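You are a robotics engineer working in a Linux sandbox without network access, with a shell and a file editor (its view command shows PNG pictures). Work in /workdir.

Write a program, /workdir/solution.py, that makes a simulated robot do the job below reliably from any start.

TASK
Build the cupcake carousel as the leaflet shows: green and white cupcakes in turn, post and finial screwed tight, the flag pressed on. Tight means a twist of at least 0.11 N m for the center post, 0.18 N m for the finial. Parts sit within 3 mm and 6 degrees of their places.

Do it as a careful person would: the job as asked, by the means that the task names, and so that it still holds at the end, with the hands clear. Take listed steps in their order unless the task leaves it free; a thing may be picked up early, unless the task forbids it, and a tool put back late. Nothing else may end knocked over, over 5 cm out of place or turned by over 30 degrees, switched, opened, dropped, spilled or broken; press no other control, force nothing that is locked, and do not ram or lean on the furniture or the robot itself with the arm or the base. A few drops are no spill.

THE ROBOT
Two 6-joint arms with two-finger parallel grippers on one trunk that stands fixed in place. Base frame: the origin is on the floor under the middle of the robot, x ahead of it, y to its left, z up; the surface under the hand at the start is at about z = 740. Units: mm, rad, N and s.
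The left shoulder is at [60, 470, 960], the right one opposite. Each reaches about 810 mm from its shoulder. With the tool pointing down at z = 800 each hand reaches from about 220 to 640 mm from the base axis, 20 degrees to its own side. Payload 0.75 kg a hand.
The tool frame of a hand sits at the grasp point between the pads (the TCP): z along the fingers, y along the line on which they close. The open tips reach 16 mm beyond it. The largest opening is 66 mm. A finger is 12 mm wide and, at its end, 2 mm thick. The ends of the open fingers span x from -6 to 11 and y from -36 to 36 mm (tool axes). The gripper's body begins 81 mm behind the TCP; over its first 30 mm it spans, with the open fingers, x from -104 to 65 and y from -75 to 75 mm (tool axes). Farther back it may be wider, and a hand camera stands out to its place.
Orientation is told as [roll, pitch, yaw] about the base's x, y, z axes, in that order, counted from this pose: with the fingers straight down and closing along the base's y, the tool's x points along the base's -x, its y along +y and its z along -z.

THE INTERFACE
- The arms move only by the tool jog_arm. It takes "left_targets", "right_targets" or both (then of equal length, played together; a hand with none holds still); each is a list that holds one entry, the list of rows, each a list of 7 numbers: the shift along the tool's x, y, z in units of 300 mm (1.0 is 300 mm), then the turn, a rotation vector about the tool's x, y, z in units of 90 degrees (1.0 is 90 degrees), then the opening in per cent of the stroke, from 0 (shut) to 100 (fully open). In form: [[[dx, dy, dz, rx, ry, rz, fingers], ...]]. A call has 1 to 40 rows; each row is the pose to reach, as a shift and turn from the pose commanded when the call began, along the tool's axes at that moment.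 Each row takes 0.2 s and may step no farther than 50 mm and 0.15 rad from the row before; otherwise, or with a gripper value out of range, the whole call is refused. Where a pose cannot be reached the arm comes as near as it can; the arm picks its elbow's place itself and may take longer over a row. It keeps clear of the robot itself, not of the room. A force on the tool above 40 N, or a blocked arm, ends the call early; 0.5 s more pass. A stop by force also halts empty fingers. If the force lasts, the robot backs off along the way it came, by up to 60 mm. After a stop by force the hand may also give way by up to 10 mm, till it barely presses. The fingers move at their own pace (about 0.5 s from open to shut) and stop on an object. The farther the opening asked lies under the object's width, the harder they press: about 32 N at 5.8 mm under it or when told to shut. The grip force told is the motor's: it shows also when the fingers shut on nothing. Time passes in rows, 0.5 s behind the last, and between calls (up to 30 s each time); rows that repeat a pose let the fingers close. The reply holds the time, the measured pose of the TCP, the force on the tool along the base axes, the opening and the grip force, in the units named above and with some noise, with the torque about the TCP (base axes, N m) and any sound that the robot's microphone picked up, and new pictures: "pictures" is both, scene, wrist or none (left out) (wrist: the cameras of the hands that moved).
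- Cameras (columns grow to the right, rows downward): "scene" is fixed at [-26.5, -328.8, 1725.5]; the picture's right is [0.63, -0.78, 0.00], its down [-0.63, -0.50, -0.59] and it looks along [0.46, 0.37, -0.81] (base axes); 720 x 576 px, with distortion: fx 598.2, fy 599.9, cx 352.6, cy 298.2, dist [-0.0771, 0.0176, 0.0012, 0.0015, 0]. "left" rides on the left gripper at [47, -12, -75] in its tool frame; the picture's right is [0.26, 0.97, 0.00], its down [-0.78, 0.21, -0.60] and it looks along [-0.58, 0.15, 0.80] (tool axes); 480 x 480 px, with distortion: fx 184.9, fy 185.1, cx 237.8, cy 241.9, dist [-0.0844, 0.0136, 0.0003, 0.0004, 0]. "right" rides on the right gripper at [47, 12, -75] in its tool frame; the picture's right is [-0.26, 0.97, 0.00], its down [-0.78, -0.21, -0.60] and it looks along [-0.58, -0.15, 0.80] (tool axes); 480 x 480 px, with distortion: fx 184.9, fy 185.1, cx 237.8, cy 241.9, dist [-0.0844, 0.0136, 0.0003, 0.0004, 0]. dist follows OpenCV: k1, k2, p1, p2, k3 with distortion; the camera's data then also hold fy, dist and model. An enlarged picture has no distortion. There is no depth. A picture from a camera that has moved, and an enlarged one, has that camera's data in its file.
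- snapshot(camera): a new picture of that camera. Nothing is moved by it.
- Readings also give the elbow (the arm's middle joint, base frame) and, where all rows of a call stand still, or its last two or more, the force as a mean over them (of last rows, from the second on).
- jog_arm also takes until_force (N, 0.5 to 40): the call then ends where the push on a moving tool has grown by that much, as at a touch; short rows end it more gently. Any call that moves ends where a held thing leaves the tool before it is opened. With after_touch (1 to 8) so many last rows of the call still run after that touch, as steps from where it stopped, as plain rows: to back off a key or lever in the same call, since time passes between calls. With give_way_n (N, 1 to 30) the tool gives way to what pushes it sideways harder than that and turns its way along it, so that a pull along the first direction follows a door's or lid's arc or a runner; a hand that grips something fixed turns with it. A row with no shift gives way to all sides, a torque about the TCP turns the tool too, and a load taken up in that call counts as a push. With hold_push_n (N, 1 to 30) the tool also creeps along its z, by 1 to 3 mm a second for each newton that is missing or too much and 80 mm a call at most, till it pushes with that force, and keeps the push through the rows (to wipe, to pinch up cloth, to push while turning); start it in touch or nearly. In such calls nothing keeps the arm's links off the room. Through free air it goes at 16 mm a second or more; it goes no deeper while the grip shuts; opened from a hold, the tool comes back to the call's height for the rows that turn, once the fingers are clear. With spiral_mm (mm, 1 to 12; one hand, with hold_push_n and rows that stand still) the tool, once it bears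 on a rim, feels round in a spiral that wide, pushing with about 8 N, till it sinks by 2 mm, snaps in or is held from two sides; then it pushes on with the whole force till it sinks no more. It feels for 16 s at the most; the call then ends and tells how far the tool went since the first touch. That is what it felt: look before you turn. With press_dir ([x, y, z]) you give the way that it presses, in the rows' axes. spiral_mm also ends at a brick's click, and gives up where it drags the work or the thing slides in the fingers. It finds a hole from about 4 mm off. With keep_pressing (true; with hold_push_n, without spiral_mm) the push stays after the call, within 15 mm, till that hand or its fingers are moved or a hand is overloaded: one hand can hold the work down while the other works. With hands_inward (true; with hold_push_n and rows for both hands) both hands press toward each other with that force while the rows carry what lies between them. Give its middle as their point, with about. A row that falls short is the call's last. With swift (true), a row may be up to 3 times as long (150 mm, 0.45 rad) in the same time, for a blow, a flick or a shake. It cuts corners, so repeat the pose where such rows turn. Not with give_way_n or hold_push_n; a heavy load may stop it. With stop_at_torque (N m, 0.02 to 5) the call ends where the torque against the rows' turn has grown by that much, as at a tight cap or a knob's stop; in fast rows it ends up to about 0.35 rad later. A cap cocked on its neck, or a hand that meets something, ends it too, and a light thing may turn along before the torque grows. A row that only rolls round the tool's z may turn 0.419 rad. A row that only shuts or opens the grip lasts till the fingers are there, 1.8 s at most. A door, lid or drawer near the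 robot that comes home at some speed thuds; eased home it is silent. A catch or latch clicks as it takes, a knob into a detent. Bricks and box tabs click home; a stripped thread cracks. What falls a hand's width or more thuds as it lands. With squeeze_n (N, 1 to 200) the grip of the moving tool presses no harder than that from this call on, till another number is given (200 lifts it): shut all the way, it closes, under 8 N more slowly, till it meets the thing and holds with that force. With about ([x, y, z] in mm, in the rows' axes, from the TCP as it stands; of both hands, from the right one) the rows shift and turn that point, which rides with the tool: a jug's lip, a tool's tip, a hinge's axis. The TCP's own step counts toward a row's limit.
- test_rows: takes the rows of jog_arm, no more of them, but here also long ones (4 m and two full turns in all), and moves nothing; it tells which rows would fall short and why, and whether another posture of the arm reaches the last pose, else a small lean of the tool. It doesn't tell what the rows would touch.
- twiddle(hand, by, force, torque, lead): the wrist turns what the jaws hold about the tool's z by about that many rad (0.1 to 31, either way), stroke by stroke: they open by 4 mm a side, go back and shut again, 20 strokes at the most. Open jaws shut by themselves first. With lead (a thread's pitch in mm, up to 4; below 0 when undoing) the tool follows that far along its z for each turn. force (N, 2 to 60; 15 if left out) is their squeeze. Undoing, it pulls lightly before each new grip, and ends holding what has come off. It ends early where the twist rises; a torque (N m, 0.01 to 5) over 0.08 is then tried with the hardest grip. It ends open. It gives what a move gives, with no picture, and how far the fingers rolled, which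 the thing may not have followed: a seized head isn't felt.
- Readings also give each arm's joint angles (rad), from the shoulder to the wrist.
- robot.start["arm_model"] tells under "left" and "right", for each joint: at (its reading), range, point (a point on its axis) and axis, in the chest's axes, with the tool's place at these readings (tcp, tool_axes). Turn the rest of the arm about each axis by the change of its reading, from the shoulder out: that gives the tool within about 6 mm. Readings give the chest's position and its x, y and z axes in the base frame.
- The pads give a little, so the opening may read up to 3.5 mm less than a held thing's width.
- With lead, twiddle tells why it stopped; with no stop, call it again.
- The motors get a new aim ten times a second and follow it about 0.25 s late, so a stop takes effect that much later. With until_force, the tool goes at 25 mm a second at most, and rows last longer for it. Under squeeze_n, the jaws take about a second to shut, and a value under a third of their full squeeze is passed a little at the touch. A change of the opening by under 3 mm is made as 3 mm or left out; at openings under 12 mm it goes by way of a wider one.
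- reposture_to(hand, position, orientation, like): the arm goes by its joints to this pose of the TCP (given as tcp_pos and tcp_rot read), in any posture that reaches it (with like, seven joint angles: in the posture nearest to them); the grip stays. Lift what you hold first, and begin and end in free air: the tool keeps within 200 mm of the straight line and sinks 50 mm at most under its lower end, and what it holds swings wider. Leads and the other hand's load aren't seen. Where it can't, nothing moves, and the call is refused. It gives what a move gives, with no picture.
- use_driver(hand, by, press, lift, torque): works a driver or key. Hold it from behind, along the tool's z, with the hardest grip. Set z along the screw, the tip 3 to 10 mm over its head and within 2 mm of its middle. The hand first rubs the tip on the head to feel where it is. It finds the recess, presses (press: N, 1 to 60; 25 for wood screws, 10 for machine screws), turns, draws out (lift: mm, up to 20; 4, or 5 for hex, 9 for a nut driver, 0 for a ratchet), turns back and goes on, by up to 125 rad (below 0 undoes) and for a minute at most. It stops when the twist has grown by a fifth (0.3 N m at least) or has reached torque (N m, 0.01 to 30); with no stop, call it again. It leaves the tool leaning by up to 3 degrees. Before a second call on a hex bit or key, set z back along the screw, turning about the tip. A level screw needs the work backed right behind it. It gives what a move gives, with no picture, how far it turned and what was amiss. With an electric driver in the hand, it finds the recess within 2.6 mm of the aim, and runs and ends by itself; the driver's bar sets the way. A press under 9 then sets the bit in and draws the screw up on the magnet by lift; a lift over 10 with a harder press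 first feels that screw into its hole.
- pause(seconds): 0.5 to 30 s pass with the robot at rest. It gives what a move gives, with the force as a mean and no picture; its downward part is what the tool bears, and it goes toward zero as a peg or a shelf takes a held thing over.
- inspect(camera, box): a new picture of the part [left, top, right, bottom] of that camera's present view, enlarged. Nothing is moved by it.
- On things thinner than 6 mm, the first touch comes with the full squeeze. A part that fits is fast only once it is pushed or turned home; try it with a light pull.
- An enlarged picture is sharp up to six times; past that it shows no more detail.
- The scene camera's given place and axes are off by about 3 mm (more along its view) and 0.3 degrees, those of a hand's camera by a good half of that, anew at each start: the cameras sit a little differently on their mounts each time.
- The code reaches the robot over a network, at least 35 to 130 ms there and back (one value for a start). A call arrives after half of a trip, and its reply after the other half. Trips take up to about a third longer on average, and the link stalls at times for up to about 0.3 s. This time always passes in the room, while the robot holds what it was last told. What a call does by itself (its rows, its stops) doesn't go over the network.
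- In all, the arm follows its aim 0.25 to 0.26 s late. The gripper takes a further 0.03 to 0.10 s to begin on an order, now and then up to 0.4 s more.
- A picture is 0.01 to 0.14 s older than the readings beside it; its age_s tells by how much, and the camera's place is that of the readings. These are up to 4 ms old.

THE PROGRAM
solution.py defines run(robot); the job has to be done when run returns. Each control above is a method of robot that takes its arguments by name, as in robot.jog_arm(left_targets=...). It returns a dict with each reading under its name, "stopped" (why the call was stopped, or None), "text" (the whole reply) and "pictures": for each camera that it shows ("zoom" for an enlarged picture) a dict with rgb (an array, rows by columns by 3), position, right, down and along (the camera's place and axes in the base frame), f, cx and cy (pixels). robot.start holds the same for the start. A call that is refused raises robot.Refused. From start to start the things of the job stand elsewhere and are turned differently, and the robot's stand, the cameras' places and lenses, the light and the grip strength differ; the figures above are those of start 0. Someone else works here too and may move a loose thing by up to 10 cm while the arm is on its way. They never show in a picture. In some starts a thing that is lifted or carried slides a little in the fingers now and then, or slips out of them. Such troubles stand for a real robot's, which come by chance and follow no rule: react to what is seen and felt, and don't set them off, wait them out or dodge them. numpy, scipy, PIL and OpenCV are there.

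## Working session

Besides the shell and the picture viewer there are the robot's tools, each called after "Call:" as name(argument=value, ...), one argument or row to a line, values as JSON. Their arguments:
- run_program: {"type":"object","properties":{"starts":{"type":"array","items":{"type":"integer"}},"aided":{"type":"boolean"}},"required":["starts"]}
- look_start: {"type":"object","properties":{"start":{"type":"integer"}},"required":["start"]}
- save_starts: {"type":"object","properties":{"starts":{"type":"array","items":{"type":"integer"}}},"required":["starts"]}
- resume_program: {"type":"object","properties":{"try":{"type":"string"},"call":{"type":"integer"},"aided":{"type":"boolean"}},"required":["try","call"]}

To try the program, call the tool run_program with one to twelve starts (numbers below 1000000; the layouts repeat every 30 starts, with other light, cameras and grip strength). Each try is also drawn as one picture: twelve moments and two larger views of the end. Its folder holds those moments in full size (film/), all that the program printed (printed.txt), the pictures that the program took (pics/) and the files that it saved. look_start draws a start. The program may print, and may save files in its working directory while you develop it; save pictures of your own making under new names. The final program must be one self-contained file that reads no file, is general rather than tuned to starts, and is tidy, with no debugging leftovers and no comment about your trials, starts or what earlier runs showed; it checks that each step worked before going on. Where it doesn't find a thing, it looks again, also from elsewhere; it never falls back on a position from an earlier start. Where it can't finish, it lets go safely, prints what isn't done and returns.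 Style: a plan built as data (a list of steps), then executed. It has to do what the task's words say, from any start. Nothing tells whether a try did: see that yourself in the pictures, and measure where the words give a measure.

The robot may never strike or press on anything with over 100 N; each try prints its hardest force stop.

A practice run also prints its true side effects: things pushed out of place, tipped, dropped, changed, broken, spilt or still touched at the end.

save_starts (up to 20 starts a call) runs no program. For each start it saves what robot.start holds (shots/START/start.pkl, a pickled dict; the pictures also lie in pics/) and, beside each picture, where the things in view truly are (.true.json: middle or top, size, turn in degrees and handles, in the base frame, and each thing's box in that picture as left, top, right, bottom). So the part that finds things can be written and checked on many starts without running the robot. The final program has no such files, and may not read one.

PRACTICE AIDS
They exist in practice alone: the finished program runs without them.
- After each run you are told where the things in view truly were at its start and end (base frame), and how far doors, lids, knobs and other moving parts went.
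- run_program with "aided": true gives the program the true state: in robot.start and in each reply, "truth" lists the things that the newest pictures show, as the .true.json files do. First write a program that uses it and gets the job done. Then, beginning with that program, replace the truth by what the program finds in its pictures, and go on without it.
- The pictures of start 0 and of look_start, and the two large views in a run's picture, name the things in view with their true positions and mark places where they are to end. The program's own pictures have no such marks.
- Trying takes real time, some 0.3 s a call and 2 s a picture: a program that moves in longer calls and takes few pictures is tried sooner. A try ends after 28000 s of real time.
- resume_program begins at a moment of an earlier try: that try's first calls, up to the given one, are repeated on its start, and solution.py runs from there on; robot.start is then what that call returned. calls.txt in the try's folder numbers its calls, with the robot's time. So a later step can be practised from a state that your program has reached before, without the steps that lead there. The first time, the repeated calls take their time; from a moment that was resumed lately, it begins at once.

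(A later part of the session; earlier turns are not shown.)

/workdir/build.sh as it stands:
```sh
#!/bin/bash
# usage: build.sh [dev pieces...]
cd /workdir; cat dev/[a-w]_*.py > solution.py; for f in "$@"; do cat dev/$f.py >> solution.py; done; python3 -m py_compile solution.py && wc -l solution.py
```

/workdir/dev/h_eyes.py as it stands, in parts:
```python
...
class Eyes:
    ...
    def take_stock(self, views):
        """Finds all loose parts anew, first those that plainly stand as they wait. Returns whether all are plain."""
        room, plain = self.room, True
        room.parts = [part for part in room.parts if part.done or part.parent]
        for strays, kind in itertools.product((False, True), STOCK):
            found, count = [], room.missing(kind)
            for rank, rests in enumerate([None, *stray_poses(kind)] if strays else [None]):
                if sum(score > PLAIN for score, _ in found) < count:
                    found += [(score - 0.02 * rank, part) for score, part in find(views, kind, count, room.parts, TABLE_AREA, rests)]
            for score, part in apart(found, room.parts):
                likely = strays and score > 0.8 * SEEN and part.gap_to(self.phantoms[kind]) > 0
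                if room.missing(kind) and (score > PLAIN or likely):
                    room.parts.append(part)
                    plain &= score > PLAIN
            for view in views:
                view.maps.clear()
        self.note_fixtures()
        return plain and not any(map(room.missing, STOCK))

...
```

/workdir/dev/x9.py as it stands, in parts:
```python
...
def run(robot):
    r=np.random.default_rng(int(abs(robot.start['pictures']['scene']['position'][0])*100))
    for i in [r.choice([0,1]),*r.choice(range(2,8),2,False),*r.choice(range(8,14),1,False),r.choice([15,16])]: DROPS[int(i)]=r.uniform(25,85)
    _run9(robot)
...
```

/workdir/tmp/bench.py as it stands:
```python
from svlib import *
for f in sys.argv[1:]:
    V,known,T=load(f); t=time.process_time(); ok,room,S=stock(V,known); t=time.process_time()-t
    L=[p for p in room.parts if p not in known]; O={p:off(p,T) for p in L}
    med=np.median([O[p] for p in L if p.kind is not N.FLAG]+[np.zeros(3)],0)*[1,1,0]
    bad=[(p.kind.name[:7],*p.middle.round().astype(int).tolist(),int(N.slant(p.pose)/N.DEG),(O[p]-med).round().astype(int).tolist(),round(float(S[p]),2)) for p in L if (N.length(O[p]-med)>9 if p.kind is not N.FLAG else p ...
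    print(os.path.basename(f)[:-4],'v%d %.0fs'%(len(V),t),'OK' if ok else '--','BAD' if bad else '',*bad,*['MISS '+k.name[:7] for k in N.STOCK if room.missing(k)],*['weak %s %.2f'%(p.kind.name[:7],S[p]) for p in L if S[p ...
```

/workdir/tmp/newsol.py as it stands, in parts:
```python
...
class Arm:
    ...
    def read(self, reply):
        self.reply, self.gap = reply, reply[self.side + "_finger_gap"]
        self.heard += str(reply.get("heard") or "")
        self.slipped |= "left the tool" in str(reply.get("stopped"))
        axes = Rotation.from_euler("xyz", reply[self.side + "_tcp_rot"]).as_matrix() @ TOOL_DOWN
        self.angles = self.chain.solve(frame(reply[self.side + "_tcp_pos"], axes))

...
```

```bash
cd /workdir/tmp; for i in $(seq 57); do pgrep -f bench.py >/dev/null || break; sleep 10; done; cat b1.txt b2.txt | wc -l; cat b1.txt b2.txt | sort | grep -E "BAD|MISS|weak|Error" | cut -c1-220
```

```text
123
013_33_067 v22 22s --  weak finial 0.41
013_39_505 v11 15s OK BAD ('finial', 337, 37, 753, 75, [-5, 9, 1], 0.54)
013_44_1109 v11 18s OK BAD ('flag', 516, -167, 747, 95, [-9, -20, -3], 0.72)
013_4_456 v11 16s --  weak finial 0.30
014_33_067 v22 22s --  weak finial 0.41
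014_34_352 v11 15s --  weak finial 0.42
014_37_358 v11 7s OK BAD ('finial', 294, -118, 752, 0, [8, -7, 2], 0.5)
014_43_061 v22 16s OK BAD ('finial', 287, -233, 757, 81, [-8, 0, 7], 0.53)
014_43_289 v11 11s OK BAD ('finial', 285, -240, 758, 79, [-8, 1, 6], 0.51)
014_49_061 v22 11s OK BAD ('finial', 416, -228, 752, 0, [-10, 2, 2], 0.47)
015_63_061 v22 22s --  weak finial 0.44
015_65_406 v11 15s --  weak finial 0.43
015_67_655 v11 13s --  weak finial 0.43
016_102_145 v17 30s -- BAD ('center ', 560, -90, 764, 93, [4, 21, 0], 0.48)
016_102_175 v11 22s -- BAD ('center ', 561, -83, 768, 88, [1, -8, -5], 0.47)
016_103_107 v17 14s OK BAD ('finial', 288, -237, 763, 83, [-9, 5, 1], 0.59)
016_103_142 v11 24s -- BAD ('center ', 249, -33, 749, 91, [-25, -22, 2], 0.39) weak center  0.39
016_103_167 v17 21s OK BAD ('center ', 267, -28, 738, 96, [-43, -26, 13], 0.49) ('finial', 290, -236, 760, 103, [-10, 6, 4], 0.7)
016_108_335 v11 32s --  weak pole 0.43
016_108_433 v11 48s --  weak pole 0.45 weak pole 0.44
016_109_293 v11 20s --  weak finial 0.44
016_109_492 v11 12s OK BAD ('finial', 412, -230, 748, 85, [-6, 2, 6], 0.52)
016_92_088 v7 19s -- BAD ('finial', 268, -21, 752, 81, [4, 9, 2], 0.62) weak pole 0.42
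016_92_116 v11 28s --  MISS finial weak center  0.42
016_92_146 v11 13s --  MISS finial
016_92_176 v11 15s --  MISS finial
016_94_087 v7 40s -- BAD ('white c', 710, 154, 759, 104, [-111, 87, 7], 0.32) ('white c', 758, -102, 761, 102, [-159, 343, 5], 0.28) weak white c 0.32 weak white c 0.28
016_94_101 v15 54s -- BAD ('white c', 710, 137, 764, 100, [-111, 104, 2], 0.34) weak white c 0.34
016_94_137 v11 26s OK BAD ('center ', 421, -96, 774, 85, [0, 7, -11], 0.54)
016_96_098 v11 18s --  weak center  0.44
016_98_098 v11 7s OK BAD ('center ', 416, -93, 831, 0, [0, 1, -10], 0.62)
016_98_415 v11 7s OK BAD ('finial', 303, -195, 752, 0, [-5, -7, 2], 0.54)
016_98_577 v7 4s OK BAD ('finial', 304, -195, 752, 0, [-5, -7, 2], 0.6)
```

```bash
cd /workdir; sed -i 's/plain &= score > PLAIN$/plain \&= score > 0.85 * PLAIN/' dev/h_eyes.py; grep -n "plain" dev/h_eyes.py; H=4 tmp/mk.sh 1 13 2>&1 | tail
```

```text
145:        """Finds all loose parts anew, first those that plainly stand as they wait. Returns whether all are plain."""
146:        room, plain = self.room, True
157:                    plain &= score > 0.85 * PLAIN
161:        return plain and not any(map(room.missing, STOCK))
1 cpu 54 sim 1172 calls 608 /workdir/tmp
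[302 551s r21 c21] PRINT Trying again: no hand can bring a white cupcake to its place.
[302 551s r21 c21] >> draw_rack white cupcake
[310 568s r21 c22] draw_rack white cupcake -> True 
13 cpu 44 sim 1250 calls 641 /workdir/tm
```

```bash
cd /workdir; python3 - <<'E'
s=open('dev/x9.py').read()
s=s.replace("[r.choice([0,1]),*r.choice(range(2,8),2,False),*r.choice(range(8,14),1,False),r.choice([15,16])]","[r.choice([0,0,14]),r.choice(range(1,8)),*r.choice(range(8,14),2,False),r.choice([15,16])]")
open('dev/x9.py','w').write(s)
E
./build.sh x_watch x_log x_hook x7 x9; mkdir -p tmp/dev_017; cp dev/*.py tmp/dev_017/
```

```text
2233 solution.py
```

Call:
run_program(
  starts=[121,122,124,125,126,128,130,132,133,136,137,139],
  aided=true,
)

```text
start 121: the program ran to its end; ended at 2201 s after 1416 calls; force stops 0; side effects: none; picture: runs/017_start121/film.png
truly, at the start (base frame, mm): mirror drum middle [393.0, -438.0, 800.0], turned -4.0 degrees; mini cupcake middle [688.0, 207.0, 766.0], turned -174.0 degrees; mini cupcake middle [476.0, 348.0, 766.0], turned -16.0 degrees; mini cupcake middle [368.0, 277.0, 766.0], turned 134.0 degrees; mini cupcake middle [388.0, 172.0, 766.0], turned -165.0 degrees; mini cupcake middle [340.0, 387.0, 766.0], turned -75.0 degrees; mini cupcake middle [482.0, 229.0, 766.0], turned -93.0 degrees; twisted pole middle [590.0, 370.0, 810.0], turned -85.0 degrees; twisted pole middle [593.0, 330.0, 810.0], turned -85.0 degrees; twisted pole middle [597.0, 290.0, 810.0], turned -85.0 degrees; twisted pole middle [600.0, 250.0, 810.0], turned -85.0 degrees; twisted pole middle [604.0, 211.0, 810.0], turned -85.0 degrees; twisted pole middle [607.0, 171.0, 810.0], turned -85.0 degrees; striped canopy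 middle [589.0, -303.0, 774.0], turned 8.0 degrees; center post middle [376.0, -183.0, 842.0], turned -100.0 degrees; finial middle [308.0, -74.0, 754.0], turned -178.0 degrees
truly, at the end (base frame, mm): mirror drum middle [492.0, 2.0, 820.0], turned -97.0 degrees; mini cupcake middle [459.0, 60.0, 786.0], turned -139.0 degrees; mini cupcake middle [425.0, 4.0, 786.0], turned -70.0 degrees; mini cupcake middle [559.0, 0.0, 786.0], turned 15.0 degrees; mini cupcake middle [526.0, 59.0, 786.0], turned 20.0 degrees; mini cupcake middle [459.0, -55.0, 786.0], turned 142.0 degrees; mini cupcake middle [525.0, -55.0, 786.0], turned -130.0 degrees; twisted pole middle [580.0, 51.0, 828.0], turned -116.0 degrees; twisted pole middle [491.0, -98.0, 828.0], turned -106.0 degrees; twisted pole middle [494.0, 102.0, 828.0], turned -91.0 degrees; twisted pole middle [578.0, -49.0, 828.0], turned -116.0 degrees; twisted pole middle [405.0, -47.0, 828.0], turned -2.0 degrees; twisted pole middle [407.0, 53.0, 828.0], turned 166.0 degrees; striped canopy middle [493.0, 2.0, 900.0], turned 29.0 degrees; finial middle [492.0, 2.0, 953.0], turned -137.0 degrees; pennant flag middle [486.0, -12.0, 991.0], turned -113.0 degrees
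steps done 17 t 2200.7

start 122: the program ran to its end; ended at 2080 s after 1229 calls; force stops 0; side effects: none; picture: runs/017_start122/film.png
truly, at the start (base frame, mm): mirror drum middle [345.0, -413.0, 800.0], turned 51.0 degrees; mini cupcake middle [468.0, 551.0, 766.0], turned -138.0 degrees; mini cupcake middle [611.0, 12.0, 766.0], turned -147.0 degrees; mini cupcake middle [436.0, 310.0, 766.0], turned 81.0 degrees; mini cupcake middle [351.0, 302.0, 766.0], turned 3.0 degrees; mini cupcake middle [561.0, 525.0, 766.0], turned -32.0 degrees; mini cupcake middle [646.0, 270.0, 766.0], turned 70.0 degrees; twisted pole middle [554.0, 410.0, 810.0], turned -87.0 degrees; twisted pole middle [556.0, 370.0, 810.0], turned -87.0 degrees; twisted pole middle [558.0, 330.0, 810.0], turned -87.0 degrees; twisted pole middle [560.0, 290.0, 810.0], turned -87.0 degrees; twisted pole middle [562.0, 250.0, 810.0], turned -87.0 degrees; twisted pole middle [564.0, 210.0, 810.0], turned -87.0 degrees; striped canopy middle [581.0, -260.0, 774.0], turned -79.0 degrees; center post middle [330.0, -188.0, 842.0], turned -100.0 degrees; finial middle [272.0, -13.0, 754.0], turned 165.0 degrees
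truly, at the end (base frame, mm): mirror drum middle [445.0, 50.0, 820.0], turned -32.0 degrees; mini cupcake middle [412.0, 108.0, 786.0], turned -160.0 degrees; mini cupcake middle [512.0, 49.0, 786.0], turned -131.0 degrees; mini cupcake middle [479.0, -8.0, 786.0], turned -33.0 degrees; mini cupcake middle [411.0, -8.0, 786.0], turned -38.0 degrees; mini cupcake middle [378.0, 51.0, 786.0], turned 62.0 degrees; twisted pole middle [445.0, -50.0, 828.0], turned -152.0 degrees; twisted pole middle [531.0, 0.0, 828.0], turned -85.0 degrees; twisted pole middle [445.0, 150.0, 828.0], turned -168.0 degrees; twisted pole middle [358.0, 0.0, 828.0], turned 146.0 degrees; twisted pole middle [532.0, 100.0, 828.0], turned -110.0 degrees; twisted pole middle [358.0, 100.0, 828.0], turned 12.0 degrees; striped canopy middle [445.0, 50.0, 900.0], turned -90.0 degrees; finial middle [445.0, 50.0, 953.0], turned 152.0 degrees; pennant flag middle [446.0, 66.0, 991.0], turned 87.0 degrees; pole block middle [527.0, 311.0, 750.0], turned -99.0 degrees
steps done 17 t 2080.0

start 124: the program ran to its end; ended at 2984 s after 1390 calls; force stops 0; side effects: cc pole2 on the floor; picture: runs/017_start124/film.png
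truly, at the start (base frame, mm): mirror drum middle [449.0, -434.0, 800.0], turned -173.0 degrees; mini cupcake middle [337.0, 180.0, 766.0], turned -123.0 degrees; mini cupcake middle [333.0, 23.0, 766.0], turned -105.0 degrees; mini cupcake middle [743.0, 456.0, 766.0], turned 87.0 degrees; mini cupcake middle [597.0, 240.0, 766.0], turned 125.0 degrees; mini cupcake middle [382.0, 276.0, 766.0], turned 20.0 degrees; mini cupcake middle [328.0, 350.0, 766.0], turned 39.0 degrees; twisted pole middle [530.0, 495.0, 810.0], turned -90.0 degrees; twisted pole middle [530.0, 455.0, 810.0], turned -90.0 degrees; twisted pole middle [530.0, 415.0, 810.0], turned -90.0 degrees; twisted pole middle [530.0, 375.0, 810.0], turned -90.0 degrees; twisted pole middle [530.0, 335.0, 810.0], turned -90.0 degrees; twisted pole middle [530.0, 295.0, 810.0], turned -90.0 degrees; striped canopy middle [521.0, -215.0, 774.0], turned 179.0 degrees; center post middle [329.0, -178.0, 842.0], turned -86.0 degrees; finial middle [287.0, -359.0, 754.0], turned -153.0 degrees
truly, at the end (base frame, mm): mirror drum middle [496.0, 51.0, 820.0], turned 95.0 degrees; mini cupcake middle [562.0, 50.0, 786.0], turned -19.0 degrees; mini cupcake middle [529.0, -7.0, 786.0], turned -134.0 degrees; mini cupcake middle [462.0, 108.0, 786.0], turned 79.0 degrees; mini cupcake middle [529.0, 108.0, 786.0], turned 82.0 degrees; mini cupcake middle [463.0, -7.0, 786.0], turned -109.0 degrees; mini cupcake middle [429.0, 50.0, 786.0], turned -134.0 degrees; twisted pole middle [409.0, 0.0, 828.0], turned 91.0 degrees; twisted pole middle [495.0, -49.0, 828.0], turned 64.0 degrees; twisted pole middle [582.0, 1.0, 828.0], turned -135.0 degrees; twisted pole middle [495.0, 150.0, 828.0], turned -82.0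 degrees; twisted pole middle [582.0, 101.0, 828.0], turned 131.0 degrees; striped canopy middle [495.0, 50.0, 900.0], turned 90.0 degrees; center post middle [495.0, 51.0, 852.0], turned -86.0 degrees; finial middle [397.0, -371.0, 754.0], turned 21.0 degrees; pennant flag middle [355.0, -318.0, 780.0], turned 4.0 degrees
crash
steps done 14 t 2963.0

start 125: the program ran to its end; ended at 2140 s after 1263 calls; force stops 0; side effects: none; picture: runs/017_start125/film.png
truly, at the start (base frame, mm): mirror drum middle [387.0, -341.0, 800.0], turned 24.0 degrees; mini cupcake middle [626.0, 554.0, 766.0], turned 69.0 degrees; mini cupcake middle [464.0, 352.0, 766.0], turned 131.0 degrees; mini cupcake middle [333.0, 241.0, 766.0], turned 67.0 degrees; mini cupcake middle [467.0, 436.0, 766.0], turned -117.0 degrees; mini cupcake middle [689.0, 292.0, 766.0], turned 174.0 degrees; mini cupcake middle [478.0, 501.0, 766.0], turned -177.0 degrees; twisted pole middle [610.0, 475.0, 810.0], turned -90.0 degrees; twisted pole middle [610.0, 435.0, 810.0], turned -90.0 degrees; twisted pole middle [610.0, 395.0, 810.0], turned -90.0 degrees; twisted pole middle [610.0, 355.0, 810.0], turned -90.0 degrees; twisted pole middle [610.0, 315.0, 810.0], turned -90.0 degrees; twisted pole middle [610.0, 275.0, 810.0], turned -90.0 degrees; striped canopy middle [587.0, -316.0, 774.0], turned -115.0 degrees; center post middle [370.0, -99.0, 842.0], turned -92.0 degrees; finial middle [293.0, -50.0, 754.0], turned -174.0 degrees
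truly, at the end (base frame, mm): mirror drum middle [494.0, 101.0, 820.0], turned -42.0 degrees; mini cupcake middle [462.0, 43.0, 786.0], turned 114.0 degrees; mini cupcake middle [562.0, 102.0, 786.0], turned -123.0 degrees; mini cupcake middle [428.0, 100.0, 786.0], turned -145.0 degrees; mini cupcake middle [462.0, 159.0, 786.0], turned 180.0 degrees; mini cupcake middle [528.0, 159.0, 786.0], turned -104.0 degrees; twisted pole middle [582.0, 52.0, 828.0], turned -67.0 degrees; twisted pole middle [408.0, 51.0, 828.0], turned -118.0 degrees; twisted pole middle [494.0, 201.0, 828.0], turned -176.0 degrees; twisted pole middle [580.0, 152.0, 828.0], turned -30.0 degrees; twisted pole middle [408.0, 150.0, 828.0], turned -49.0 degrees; twisted pole middle [495.0, 2.0, 828.0], turned -116.0 degrees; striped canopy middle [495.0, 101.0, 900.0], turned -29.0 degrees; finial middle [495.0, 101.0, 953.0], turned -150.0 degrees; pennant flag middle [508.0, 93.0, 991.0], turned -34.0 degrees; peg block middle [369.0, -169.0, 750.0], turned -91.0 degrees
steps done 17 t 2139.9

start 126: the program ran to its end; ended at 1324 s after 497 calls; force stops 0; side effects: none; picture: runs/017_start126/film.png
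truly, at the start (base frame, mm): mirror drum middle [434.0, -328.0, 800.0], turned 68.0 degrees; mini cupcake middle [345.0, 312.0, 766.0], turned 157.0 degrees; mini cupcake middle [334.0, -36.0, 766.0], turned 169.0 degrees; mini cupcake middle [475.0, 396.0, 766.0], turned -72.0 degrees; mini cupcake middle [460.0, 216.0, 766.0], turned -22.0 degrees; mini cupcake middle [412.0, 320.0, 766.0], turned 22.0 degrees; mini cupcake middle [378.0, 424.0, 766.0], turned 171.0 degrees; twisted pole middle [638.0, 433.0, 810.0], turned -101.0 degrees; twisted pole middle [631.0, 393.0, 810.0], turned -101.0 degrees; twisted pole middle [624.0, 354.0, 810.0], turned -101.0 degrees; twisted pole middle [616.0, 315.0, 810.0], turned -101.0 degrees; twisted pole middle [609.0, 275.0, 810.0], turned -101.0 degrees; twisted pole middle [601.0, 236.0, 810.0], turned -101.0 degrees; striped canopy middle [637.0, -238.0, 774.0], turned -2.0 degrees; center post middle [352.0, -126.0, 842.0], turned -95.0 degrees; finial middle [416.0, -214.0, 754.0], turned 137.0 degrees
truly, at the end (base frame, mm): mirror drum middle [434.0, -328.0, 800.0], turned 68.0 degrees; mini cupcake middle [345.0, 312.0, 766.0], turned 157.0 degrees; mini cupcake middle [334.0, -36.0, 766.0], turned 169.0 degrees; mini cupcake middle [475.0, 396.0, 766.0], turned -72.0 degrees; mini cupcake middle [462.0, 217.0, 766.0], turned -23.0 degrees; mini cupcake middle [412.0, 320.0, 766.0], turned 22.0 degrees; mini cupcake middle [378.0, 424.0, 766.0], turned 171.0 degrees; twisted pole middle [638.0, 433.0, 810.0], turned -101.0 degrees; twisted pole middle [631.0, 393.0, 810.0], turned -101.0 degrees; twisted pole middle [624.0, 354.0, 810.0], turned -101.0 degrees; twisted pole middle [616.0, 315.0, 810.0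], turned -101.0 degrees; twisted pole middle [609.0, 275.0, 810.0], turned -101.0 degrees; twisted pole middle [601.0, 236.0, 810.0], turned -101.0 degrees; striped canopy middle [637.0, -238.0, 774.0], turned -2.0 degrees; center post middle [445.0, 142.0, 773.0], turned -172.0 degrees; finial middle [416.0, -214.0, 754.0], turned 137.0 degrees
steps done 0 t 1324.4

start 128: the program ran to its end; ended at 2435 s after 1395 calls; force stops 0; side effects: none; picture: runs/017_start128/film.png
truly, at the start (base frame, mm): mirror drum middle [345.0, -446.0, 800.0], turned 106.0 degrees; mini cupcake middle [535.0, 276.0, 766.0], turned 123.0 degrees; mini cupcake middle [398.0, 422.0, 766.0], turned -18.0 degrees; mini cupcake middle [509.0, 468.0, 766.0], turned -39.0 degrees; mini cupcake middle [380.0, 281.0, 766.0], turned -145.0 degrees; mini cupcake middle [596.0, 365.0, 766.0], turned 90.0 degrees; mini cupcake middle [455.0, 341.0, 766.0], turned 109.0 degrees; twisted pole middle [673.0, 346.0, 810.0], turned -91.0 degrees; twisted pole middle [672.0, 306.0, 810.0], turned -91.0 degrees; twisted pole middle [672.0, 266.0, 810.0], turned -91.0 degrees; twisted pole middle [671.0, 227.0, 810.0], turned -91.0 degrees; twisted pole middle [671.0, 187.0, 810.0], turned -91.0 degrees; twisted pole middle [670.0, 147.0, 810.0], turned -91.0 degrees; striped canopy middle [598.0, -270.0, 774.0], turned 83.0 degrees; center post middle [364.0, -181.0, 842.0], turned -72.0 degrees; finial middle [293.0, -204.0, 754.0], turned 59.0 degrees
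truly, at the end (base frame, mm): mini cupcake middle [462.0, 108.0, 786.0], turned 93.0 degrees; mini cupcake middle [427.0, 50.0, 786.0], turned 163.0 degrees; mini cupcake middle [562.0, 48.0, 786.0], turned 131.0 degrees; mini cupcake middle [529.0, 107.0, 786.0], turned 170.0 degrees; mini cupcake middle [461.0, -8.0, 786.0], turned 79.0 degrees; mini cupcake middle [528.0, -8.0, 786.0], turned 81.0 degrees; twisted pole middle [580.0, -1.0, 828.0], turned -107.0 degrees; twisted pole middle [581.0, 98.0, 828.0], turned -115.0 degrees; twisted pole middle [493.0, -50.0, 828.0], turned -130.0 degrees; twisted pole middle [734.0, 190.0, 746.0], turned -158.0 degrees; twisted pole middle [496.0, 150.0, 828.0], turned -120.0 degrees; twisted pole middle [407.0, 1.0, 828.0], turned -70.0 degrees; striped canopy middle [495.0, 50.0, 900.0], turned -152.0 degrees; center post middle [494.0, 50.0, 852.0], turned -171.0 degrees; finial middle [494.0, 50.0, 953.0], turned -122.0 degrees; pennant flag middle [487.0, 36.0, 991.0], turned -117.0 degrees
steps done 16 t 2434.7

start 130: the program ran to its end; ended at 1821 s after 1084 calls; force stops 0; side effects: none; picture: runs/017_start130/film.png
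truly, at the start (base frame, mm): mirror drum middle [362.0, -303.0, 800.0], turned 95.0 degrees; mini cupcake middle [714.0, 347.0, 766.0], turned 82.0 degrees; mini cupcake middle [431.0, 306.0, 766.0], turned 18.0 degrees; mini cupcake middle [456.0, 527.0, 766.0], turned -52.0 degrees; mini cupcake middle [415.0, 604.0, 766.0], turned 146.0 degrees; mini cupcake middle [735.0, 426.0, 766.0], turned -127.0 degrees; mini cupcake middle [508.0, 370.0, 766.0], turned -18.0 degrees; twisted pole middle [613.0, 514.0, 810.0], turned -94.0 degrees; twisted pole middle [611.0, 474.0, 810.0], turned -94.0 degrees; twisted pole middle [608.0, 434.0, 810.0], turned -94.0 degrees; twisted pole middle [605.0, 394.0, 810.0], turned -94.0 degrees; twisted pole middle [603.0, 354.0, 810.0], turned -94.0 degrees; twisted pole middle [600.0, 314.0, 810.0], turned -94.0 degrees; striped canopy middle [558.0, -216.0, 774.0], turned 82.0 degrees; center post middle [331.0, -72.0, 842.0], turned -75.0 degrees; finial middle [310.0, 53.0, 754.0], turned -111.0 degrees
truly, at the end (base frame, mm): mini cupcake middle [529.0, 92.0, 786.0], turned 145.0 degrees; mini cupcake middle [461.0, 91.0, 786.0], turned -127.0 degrees; mini cupcake middle [428.0, 149.0, 786.0], turned -46.0 degrees; twisted pole middle [581.0, 100.0, 828.0], turned -84.0 degrees; twisted pole middle [582.0, 200.0, 828.0], turned -68.0 degrees; twisted pole middle [408.0, 200.0, 828.0], turned 107.0 degrees; twisted pole middle [408.0, 100.0, 828.0], turned -102.0 degrees; twisted pole middle [495.0, 50.0, 828.0], turned -118.0 degrees; twisted pole middle [495.0, 250.0, 828.0], turned -117.0 degrees; striped canopy middle [494.0, 151.0, 900.0], turned 30.0 degrees; finial middle [495.0, 150.0, 953.0], turned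 76.0 degrees; pennant flag middle [481.0, 158.0, 991.0], turned 148.0 degrees; pole block middle [606.0, 414.0, 750.0], turned -94.0 degrees
steps done 17 t 1820.8

start 132: the program ran to its end; ended at 1306 s after 498 calls; force stops 0; side effects: none; picture: runs/017_start132/film.png
truly, at the start (base frame, mm): mirror drum middle [418.0, -330.0, 800.0], turned 94.0 degrees; mini cupcake middle [340.0, -36.0, 766.0], turned 179.0 degrees; mini cupcake middle [401.0, 415.0, 766.0], turned -91.0 degrees; mini cupcake middle [700.0, 335.0, 766.0], turned -62.0 degrees; mini cupcake middle [315.0, 259.0, 766.0], turned -63.0 degrees; mini cupcake middle [404.0, 227.0, 766.0], turned -101.0 degrees; mini cupcake middle [392.0, 531.0, 766.0], turned 90.0 degrees; twisted pole middle [503.0, 392.0, 810.0], turned -62.0 degrees; twisted pole middle [522.0, 357.0, 810.0], turned -62.0 degrees; twisted pole middle [541.0, 322.0, 810.0], turned -62.0 degrees; twisted pole middle [560.0, 287.0, 810.0], turned -62.0 degrees; twisted pole middle [580.0, 251.0, 810.0], turned -62.0 degrees; twisted pole middle [599.0, 216.0, 810.0], turned -62.0 degrees; striped canopy middle [608.0, -286.0, 774.0], turned 81.0 degrees; center post middle [331.0, -117.0, 842.0], turned -80.0 degrees; finial middle [304.0, -415.0, 754.0], turned 109.0 degrees
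truly, at the end (base frame, mm): mirror drum middle [418.0, -330.0, 800.0], turned 94.0 degrees; mini cupcake middle [340.0, -36.0, 766.0], turned 179.0 degrees; mini cupcake middle [401.0, 415.0, 766.0], turned -91.0 degrees; mini cupcake middle [700.0, 335.0, 766.0], turned -62.0 degrees; mini cupcake middle [315.0, 259.0, 766.0], turned -63.0 degrees; mini cupcake middle [404.0, 227.0, 766.0], turned -101.0 degrees; mini cupcake middle [392.0, 531.0, 766.0], turned 90.0 degrees; twisted pole middle [503.0, 392.0, 810.0], turned -62.0 degrees; twisted pole middle [522.0, 357.0, 810.0], turned -62.0 degrees; twisted pole middle [541.0, 322.0, 810.0], turned -62.0 degrees; twisted pole middle [560.0, 287.0, 810.0], turned -62.0 degrees; twisted pole middle [580.0, 251.0, 810.0], turned -62.0 degrees; twisted pole middle [599.0, 216.0, 810.0], turned -62.0 degrees; striped canopy middle [608.0, -286.0, 774.0], turned 81.0 degrees; center post middle [467.0, 121.0, 778.0], turned 176.0 degrees; finial middle [304.0, -415.0, 754.0], turned 109.0 degrees
steps done 0 t 1305.9

start 133: the program ran to its end; ended at 2207 s after 1181 calls; force stops 0; side effects: none; picture: runs/017_start133/film.png
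truly, at the start (base frame, mm): mirror drum middle [285.0, -443.0, 800.0], turned -154.0 degrees; mini cupcake middle [410.0, 372.0, 766.0], turned 135.0 degrees; mini cupcake middle [286.0, 41.0, 766.0], turned 19.0 degrees; mini cupcake middle [623.0, 198.0, 766.0], turned -82.0 degrees; mini cupcake middle [289.0, 151.0, 766.0], turned -104.0 degrees; mini cupcake middle [395.0, 489.0, 766.0], turned -31.0 degrees; mini cupcake middle [637.0, 348.0, 766.0], turned 57.0 degrees; twisted pole middle [535.0, 415.0, 810.0], turned -89.0 degrees; twisted pole middle [535.0, 375.0, 810.0], turned -89.0 degrees; twisted pole middle [536.0, 335.0, 810.0], turned -89.0 degrees; twisted pole middle [537.0, 295.0, 810.0], turned -89.0 degrees; twisted pole middle [538.0, 255.0, 810.0], turned -89.0 degrees; twisted pole middle [539.0, 215.0, 810.0], turned -89.0 degrees; striped canopy middle [541.0, -272.0, 774.0], turned -85.0 degrees; center post middle [285.0, -189.0, 842.0], turned -75.0 degrees; finial middle [275.0, -233.0, 764.0], turned -31.0 degrees
truly, at the end (base frame, mm): mirror drum middle [440.0, 50.0, 820.0], turned 7.0 degrees; mini cupcake middle [403.0, -6.0, 786.0], turned 22.0 degrees; mini cupcake middle [470.0, -9.0, 786.0], turned 20.0 degrees; mini cupcake middle [410.0, 109.0, 786.0], turned -109.0 degrees; mini cupcake middle [477.0, 106.0, 786.0], turned 61.0 degrees; mini cupcake middle [506.0, 46.0, 786.0], turned 100.0 degrees; mini cupcake middle [373.0, 54.0, 786.0], turned 91.0 degrees; twisted pole middle [523.0, -4.0, 828.0], turned -7.0 degrees; twisted pole middle [351.0, 5.0, 828.0], turned -95.0 degrees; twisted pole middle [445.0, 149.0, 828.0], turned -89.0 degrees; twisted pole middle [356.0, 104.0, 828.0], turned 129.0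 degrees; twisted pole middle [434.0, -50.0, 828.0], turned -121.0 degrees; twisted pole middle [529.0, 95.0, 828.0], turned -108.0 degrees; striped canopy middle [439.0, 50.0, 900.0], turned 27.0 degrees; finial middle [440.0, 50.0, 953.0], turned 86.0 degrees; pennant flag middle [432.0, 36.0, 991.0], turned -120.0 degrees
steps done 17 t 2206.9

start 136: the program ran to its end; ended at 1847 s after 1123 calls; force stops 0; side effects: none; picture: runs/017_start136/film.png
truly, at the start (base frame, mm): mirror drum middle [332.0, -392.0, 800.0], turned 158.0 degrees; mini cupcake middle [309.0, 438.0, 766.0], turned -86.0 degrees; mini cupcake middle [360.0, 364.0, 766.0], turned 81.0 degrees; mini cupcake middle [431.0, 581.0, 766.0], turned -95.0 degrees; mini cupcake middle [389.0, 303.0, 766.0], turned 93.0 degrees; mini cupcake middle [647.0, 445.0, 766.0], turned 55.0 degrees; mini cupcake middle [657.0, 526.0, 766.0], turned 172.0 degrees; twisted pole middle [494.0, 527.0, 810.0], turned -86.0 degrees; twisted pole middle [497.0, 488.0, 810.0], turned -86.0 degrees; twisted pole middle [499.0, 448.0, 810.0], turned -86.0 degrees; twisted pole middle [502.0, 408.0, 810.0], turned -86.0 degrees; twisted pole middle [505.0, 368.0, 810.0], turned -86.0 degrees; twisted pole middle [507.0, 328.0, 810.0], turned -86.0 degrees; striped canopy middle [476.0, -190.0, 774.0], turned 94.0 degrees; center post middle [285.0, -118.0, 842.0], turned -88.0 degrees; finial middle [282.0, 48.0, 754.0], turned -176.0 degrees
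truly, at the end (base frame, mm): mirror drum middle [445.0, 100.0, 820.0], turned 15.0 degrees; mini cupcake middle [412.0, 158.0, 786.0], turned -29.0 degrees; mini cupcake middle [379.0, 100.0, 786.0], turned -147.0 degrees; mini cupcake middle [412.0, 43.0, 786.0], turned -89.0 degrees; mini cupcake middle [479.0, 158.0, 786.0], turned 48.0 degrees; mini cupcake middle [512.0, 100.0, 786.0], turned -41.0 degrees; twisted pole middle [359.0, 50.0, 828.0], turned -35.0 degrees; twisted pole middle [532.0, 51.0, 828.0], turned -36.0 degrees; twisted pole middle [359.0, 150.0, 828.0], turned -142.0 degrees; twisted pole middle [445.0, 200.0, 828.0], turned -87.0 degrees; twisted pole middle [531.0, 151.0, 828.0], turned -78.0 degrees; twisted pole middle [445.0, 0.0, 828.0], turned -107.0 degrees; striped canopy middle [446.0, 100.0, 900.0], turned 30.0 degrees; finial middle [445.0, 100.0, 953.0], turned -161.0 degrees; pennant flag middle [439.0, 86.0, 991.0], turned -114.0 degrees; peg block middle [286.0, -184.0, 750.0], turned -88.0 degrees
steps done 17 t 1846.6

start 137: the program ran to its end; ended at 1867 s after 1138 calls; force stops 0; side effects: none; picture: runs/017_start137/film.png
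truly, at the start (base frame, mm): mirror drum middle [291.0, -339.0, 800.0], turned 179.0 degrees; mini cupcake middle [331.0, 353.0, 766.0], turned -169.0 degrees; mini cupcake middle [365.0, 574.0, 766.0], turned 17.0 degrees; mini cupcake middle [610.0, 185.0, 766.0], turned -11.0 degrees; mini cupcake middle [373.0, 436.0, 766.0], turned -95.0 degrees; mini cupcake middle [391.0, 286.0, 766.0], turned 107.0 degrees; mini cupcake middle [689.0, 370.0, 766.0], turned -97.0 degrees; twisted pole middle [573.0, 459.0, 810.0], turned -88.0 degrees; twisted pole middle [575.0, 419.0, 810.0], turned -88.0 degrees; twisted pole middle [576.0, 379.0, 810.0], turned -88.0 degrees; twisted pole middle [578.0, 339.0, 810.0], turned -88.0 degrees; twisted pole middle [580.0, 299.0, 810.0], turned -88.0 degrees; twisted pole middle [581.0, 259.0, 810.0], turned -88.0 degrees; striped canopy middle [520.0, -225.0, 774.0], turned -1.0 degrees; center post middle [317.0, -85.0, 842.0], turned -96.0 degrees; finial middle [379.0, -383.0, 754.0], turned -174.0 degrees
truly, at the end (base frame, mm): mirror drum middle [445.0, 101.0, 820.0], turned 91.0 degrees; mini cupcake middle [412.0, 158.0, 786.0], turned -36.0 degrees; mini cupcake middle [479.0, 42.0, 786.0], turned 24.0 degrees; mini cupcake middle [512.0, 100.0, 786.0], turned -141.0 degrees; mini cupcake middle [479.0, 157.0, 786.0], turned 48.0 degrees; mini cupcake middle [411.0, 42.0, 786.0], turned 124.0 degrees; mini cupcake middle [378.0, 101.0, 786.0], turned -37.0 degrees; twisted pole middle [445.0, 0.0, 828.0], turned -147.0 degrees; twisted pole middle [358.0, 50.0, 828.0], turned -88.0 degrees; twisted pole middle [445.0, 200.0, 828.0], turned -126.0 degrees; twisted pole middle [358.0, 150.0, 828.0], turned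 -146.0 degrees; twisted pole middle [531.0, 150.0, 828.0], turned -91.0 degrees; twisted pole middle [532.0, 50.0, 828.0], turned -97.0 degrees; striped canopy middle [446.0, 100.0, 900.0], turned -30.0 degrees; finial middle [445.0, 100.0, 953.0], turned -161.0 degrees; pennant flag middle [461.0, 102.0, 991.0], turned 5.0 degrees
steps done 17 t 1866.7

start 139: the program ran to its end; ended at 2516 s after 1538 calls; force stops 0; side effects: none; picture: runs/017_start139/film.png
truly, at the start (base frame, mm): mirror drum middle [405.0, -455.0, 800.0], turned -169.0 degrees; mini cupcake middle [469.0, 300.0, 766.0], turned -56.0 degrees; mini cupcake middle [764.0, 354.0, 766.0], turned -5.0 degrees; mini cupcake middle [535.0, 355.0, 766.0], turned 86.0 degrees; mini cupcake middle [442.0, 482.0, 766.0], turned -119.0 degrees; mini cupcake middle [688.0, 189.0, 766.0], turned 147.0 degrees; mini cupcake middle [425.0, 158.0, 766.0], turned -89.0 degrees; twisted pole middle [601.0, 414.0, 810.0], turned -87.0 degrees; twisted pole middle [604.0, 374.0, 810.0], turned -87.0 degrees; twisted pole middle [606.0, 334.0, 810.0], turned -87.0 degrees; twisted pole middle [608.0, 294.0, 810.0], turned -87.0 degrees; twisted pole middle [610.0, 254.0, 810.0], turned -87.0 degrees; twisted pole middle [612.0, 214.0, 810.0], turned -87.0 degrees; striped canopy middle [607.0, -370.0, 774.0], turned 172.0 degrees; center post middle [355.0, -171.0, 842.0], turned -83.0 degrees; finial middle [407.0, -229.0, 754.0], turned -13.0 degrees
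truly, at the end (base frame, mm): mini cupcake middle [428.0, 0.0, 786.0], turned 3.0 degrees; mini cupcake middle [460.0, -59.0, 786.0], turned -5.0 degrees; mini cupcake middle [531.0, 55.0, 786.0], turned -29.0 degrees; mini cupcake middle [463.0, 56.0, 786.0], turned 142.0 degrees; twisted pole middle [583.0, 45.0, 828.0], turned -132.0 degrees; twisted pole middle [749.0, 304.0, 746.0], turned 167.0 degrees; twisted pole middle [407.0, -49.0, 828.0], turned -146.0 degrees; twisted pole middle [498.0, 98.0, 828.0], turned -95.0 degrees; twisted pole middle [492.0, -102.0, 828.0], turned 179.0 degrees; twisted pole middle [580.0, -54.0, 828.0], turned -145.0 degrees; striped canopy middle [494.0, -2.0, 900.0], turned -152.0 degrees; center post middle [495.0, -2.0, 852.0], turned -77.0 degrees; finial middle [495.0, -2.0, 953.0], turned -87.0 degrees; pennant flag middle [480.0, -6.0, 991.0], turned -165.0 degrees; peg block middle [362.0, -240.0, 750.0], turned -83.0 degrees
steps done 16 t 2515.6
```

```bash
cd /workdir; tail -n 22 runs/017_start124/note.txt | cut -c1-170 | grep -v "^ *\^"; for s in 126 132; do echo == $s; grep -E "PRINT|DROP" runs/017_start$s/note.txt | cut -c1-130 | head -14; done; grep -E "check_part|look_closely" runs/017_start126/note.txt | cut -c1-170 | sed -n 3,12p
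```

```text
                                    ~^^^^^^^^^^^^^
  File "solution.py", line 965, in send
    self.read(self.robot.jog_arm(**{self.side + "_targets": [rows]}, pictures="none", **options))
              ~~~~~~~~~~~~~~~~~~^^^^^^^^^^^^^^^^^^^^^^^^^^^^^^^^^^^^^^^^^^^^^^^^^^^^^^^^^^^^^^^^
  File "solution.py", line 2084, in call
    try: rep=getattr(s.robot,name)(**kw)
             ~~~~~~~~~~~~~~~~~~~~~^^^^^^
           ~~~~~~~~~~~~^^
    nap()
    ~~~^^
       ~~~~~~~~~~~~~^^^^^^^^^^^^^^^^^^^^
  File "solution.py", line 2063, in ring
    def ring(*_): raise KeyboardInterrupt('watchdog')
KeyboardInterrupt: watchdog

[1390 2963s r4800 c825] end
== 126
[72 120s r195 c19] DROP center post from [474.  16. 789.] height 41
[75 125s r200 c19] PRINT Trying again: dropped on purpose.
[76 126s r202 c19] PRINT Trying again: the center post slipped out of the fingers.
[129 275s r490 c100] PRINT Trying again: no center post is in sight.
[181 427s r753 c179] PRINT Trying again: no center post is in sight.
[233 569s r983 c225] PRINT Trying again: no center post is in sight.
[285 715s r1279 c307] PRINT Trying again: no center post is in sight.
[337 863s r1565 c378] PRINT Trying again: no center post is in sight.
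[389 1013s r1824 c429] PRINT Trying again: no center post is in sight.
[441 1169s r2130 c512] PRINT Trying again: no center post is in sight.
[493 1318s r2396 c599] PRINT Trying again: no center post is in sight.
[493 1318s r2396 c599] PRINT FAILED STEP center post no center post is in sight
[495 1322s r2401 c599] PRINT Giving up: dev.
[497 1324s r2404 c599] PRINT Not done: center post, drum, green cupcake, white cupcake, white cupcake, green cupcake, green cupcak
== 132
[73 126s r206 c26] DROP center post from [474.  16. 788.] height 38
[76 132s r213 c26] PRINT Trying again: dropped on purpose.
[77 133s r214 c26] PRINT Trying again: the center post slipped out of the fingers.
[130 269s r424 c66] PRINT Trying again: no center post is in sight.
[182 416s r634 c112] PRINT Trying again: no center post is in sight.
[234 558s r841 c153] PRINT Trying again: no center post is in sight.
[286 707s r1067 c200] PRINT Trying again: no center post is in sight.
[338 850s r1311 c246] PRINT Trying again: no center post is in sight.
[390 1001s r1565 c295] PRINT Trying again: no center post is in sight.
[442 1150s r1824 c347] PRINT Trying again: no center post is in sight.
[494 1299s r2080 c395] PRINT Trying again: no center post is in sight.
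[494 1299s r2080 c395] PRINT FAILED STEP center post no center post is in sight
[496 1304s r2086 c395] PRINT Giving up: dev.
[498 1306s r2088 c395] PRINT Not done: center post, drum, green cupcake, white cupcake, white cupcake, green cupcake, green cupcak
[125 266s r477 c99] check_part left center post False -> 0.09 mid[497.8  50.4 847. ] true r post[-53.  92. -74.] slant0
[127 271s r483 c100] check_part left center post False -> 0.06 mid[497.8  50.4 847. ] true r post[-53.  92. -74.] slant0
[129 275s r490 c100] check_part left center post False -> 0.03 mid[497.8  50.4 847. ] true r post[-53.  92. -74.] slant0
[129 275s r490 c100] look_closely center post RAISES the center post is not where it was
[177 417s r739 c178] check_part left center post False -> 0.05 mid[497.9  50.3 847. ] true r post[-53.  92. -74.] slant0
[179 422s r747 c179] check_part left center post False -> 0.04 mid[497.9  50.3 847. ] true r post[-53.  92. -74.] slant0
[181 427s r753 c179] check_part left center post False -> 0.03 mid[497.9  50.3 847. ] true r post[-53.  92. -74.] slant0
[181 427s r753 c179] look_closely center post RAISES the center post is not where it was
[229 560s r971 c224] check_part left center post False -> 0.13 mid[497.9  50.5 847. ] true r post[-53.  92. -74.] slant0
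[231 564s r977 c224] check_part left center post False -> 0.02 mid[497.9  50.5 847. ] true r post[-53.  92. -74.] slant0
```

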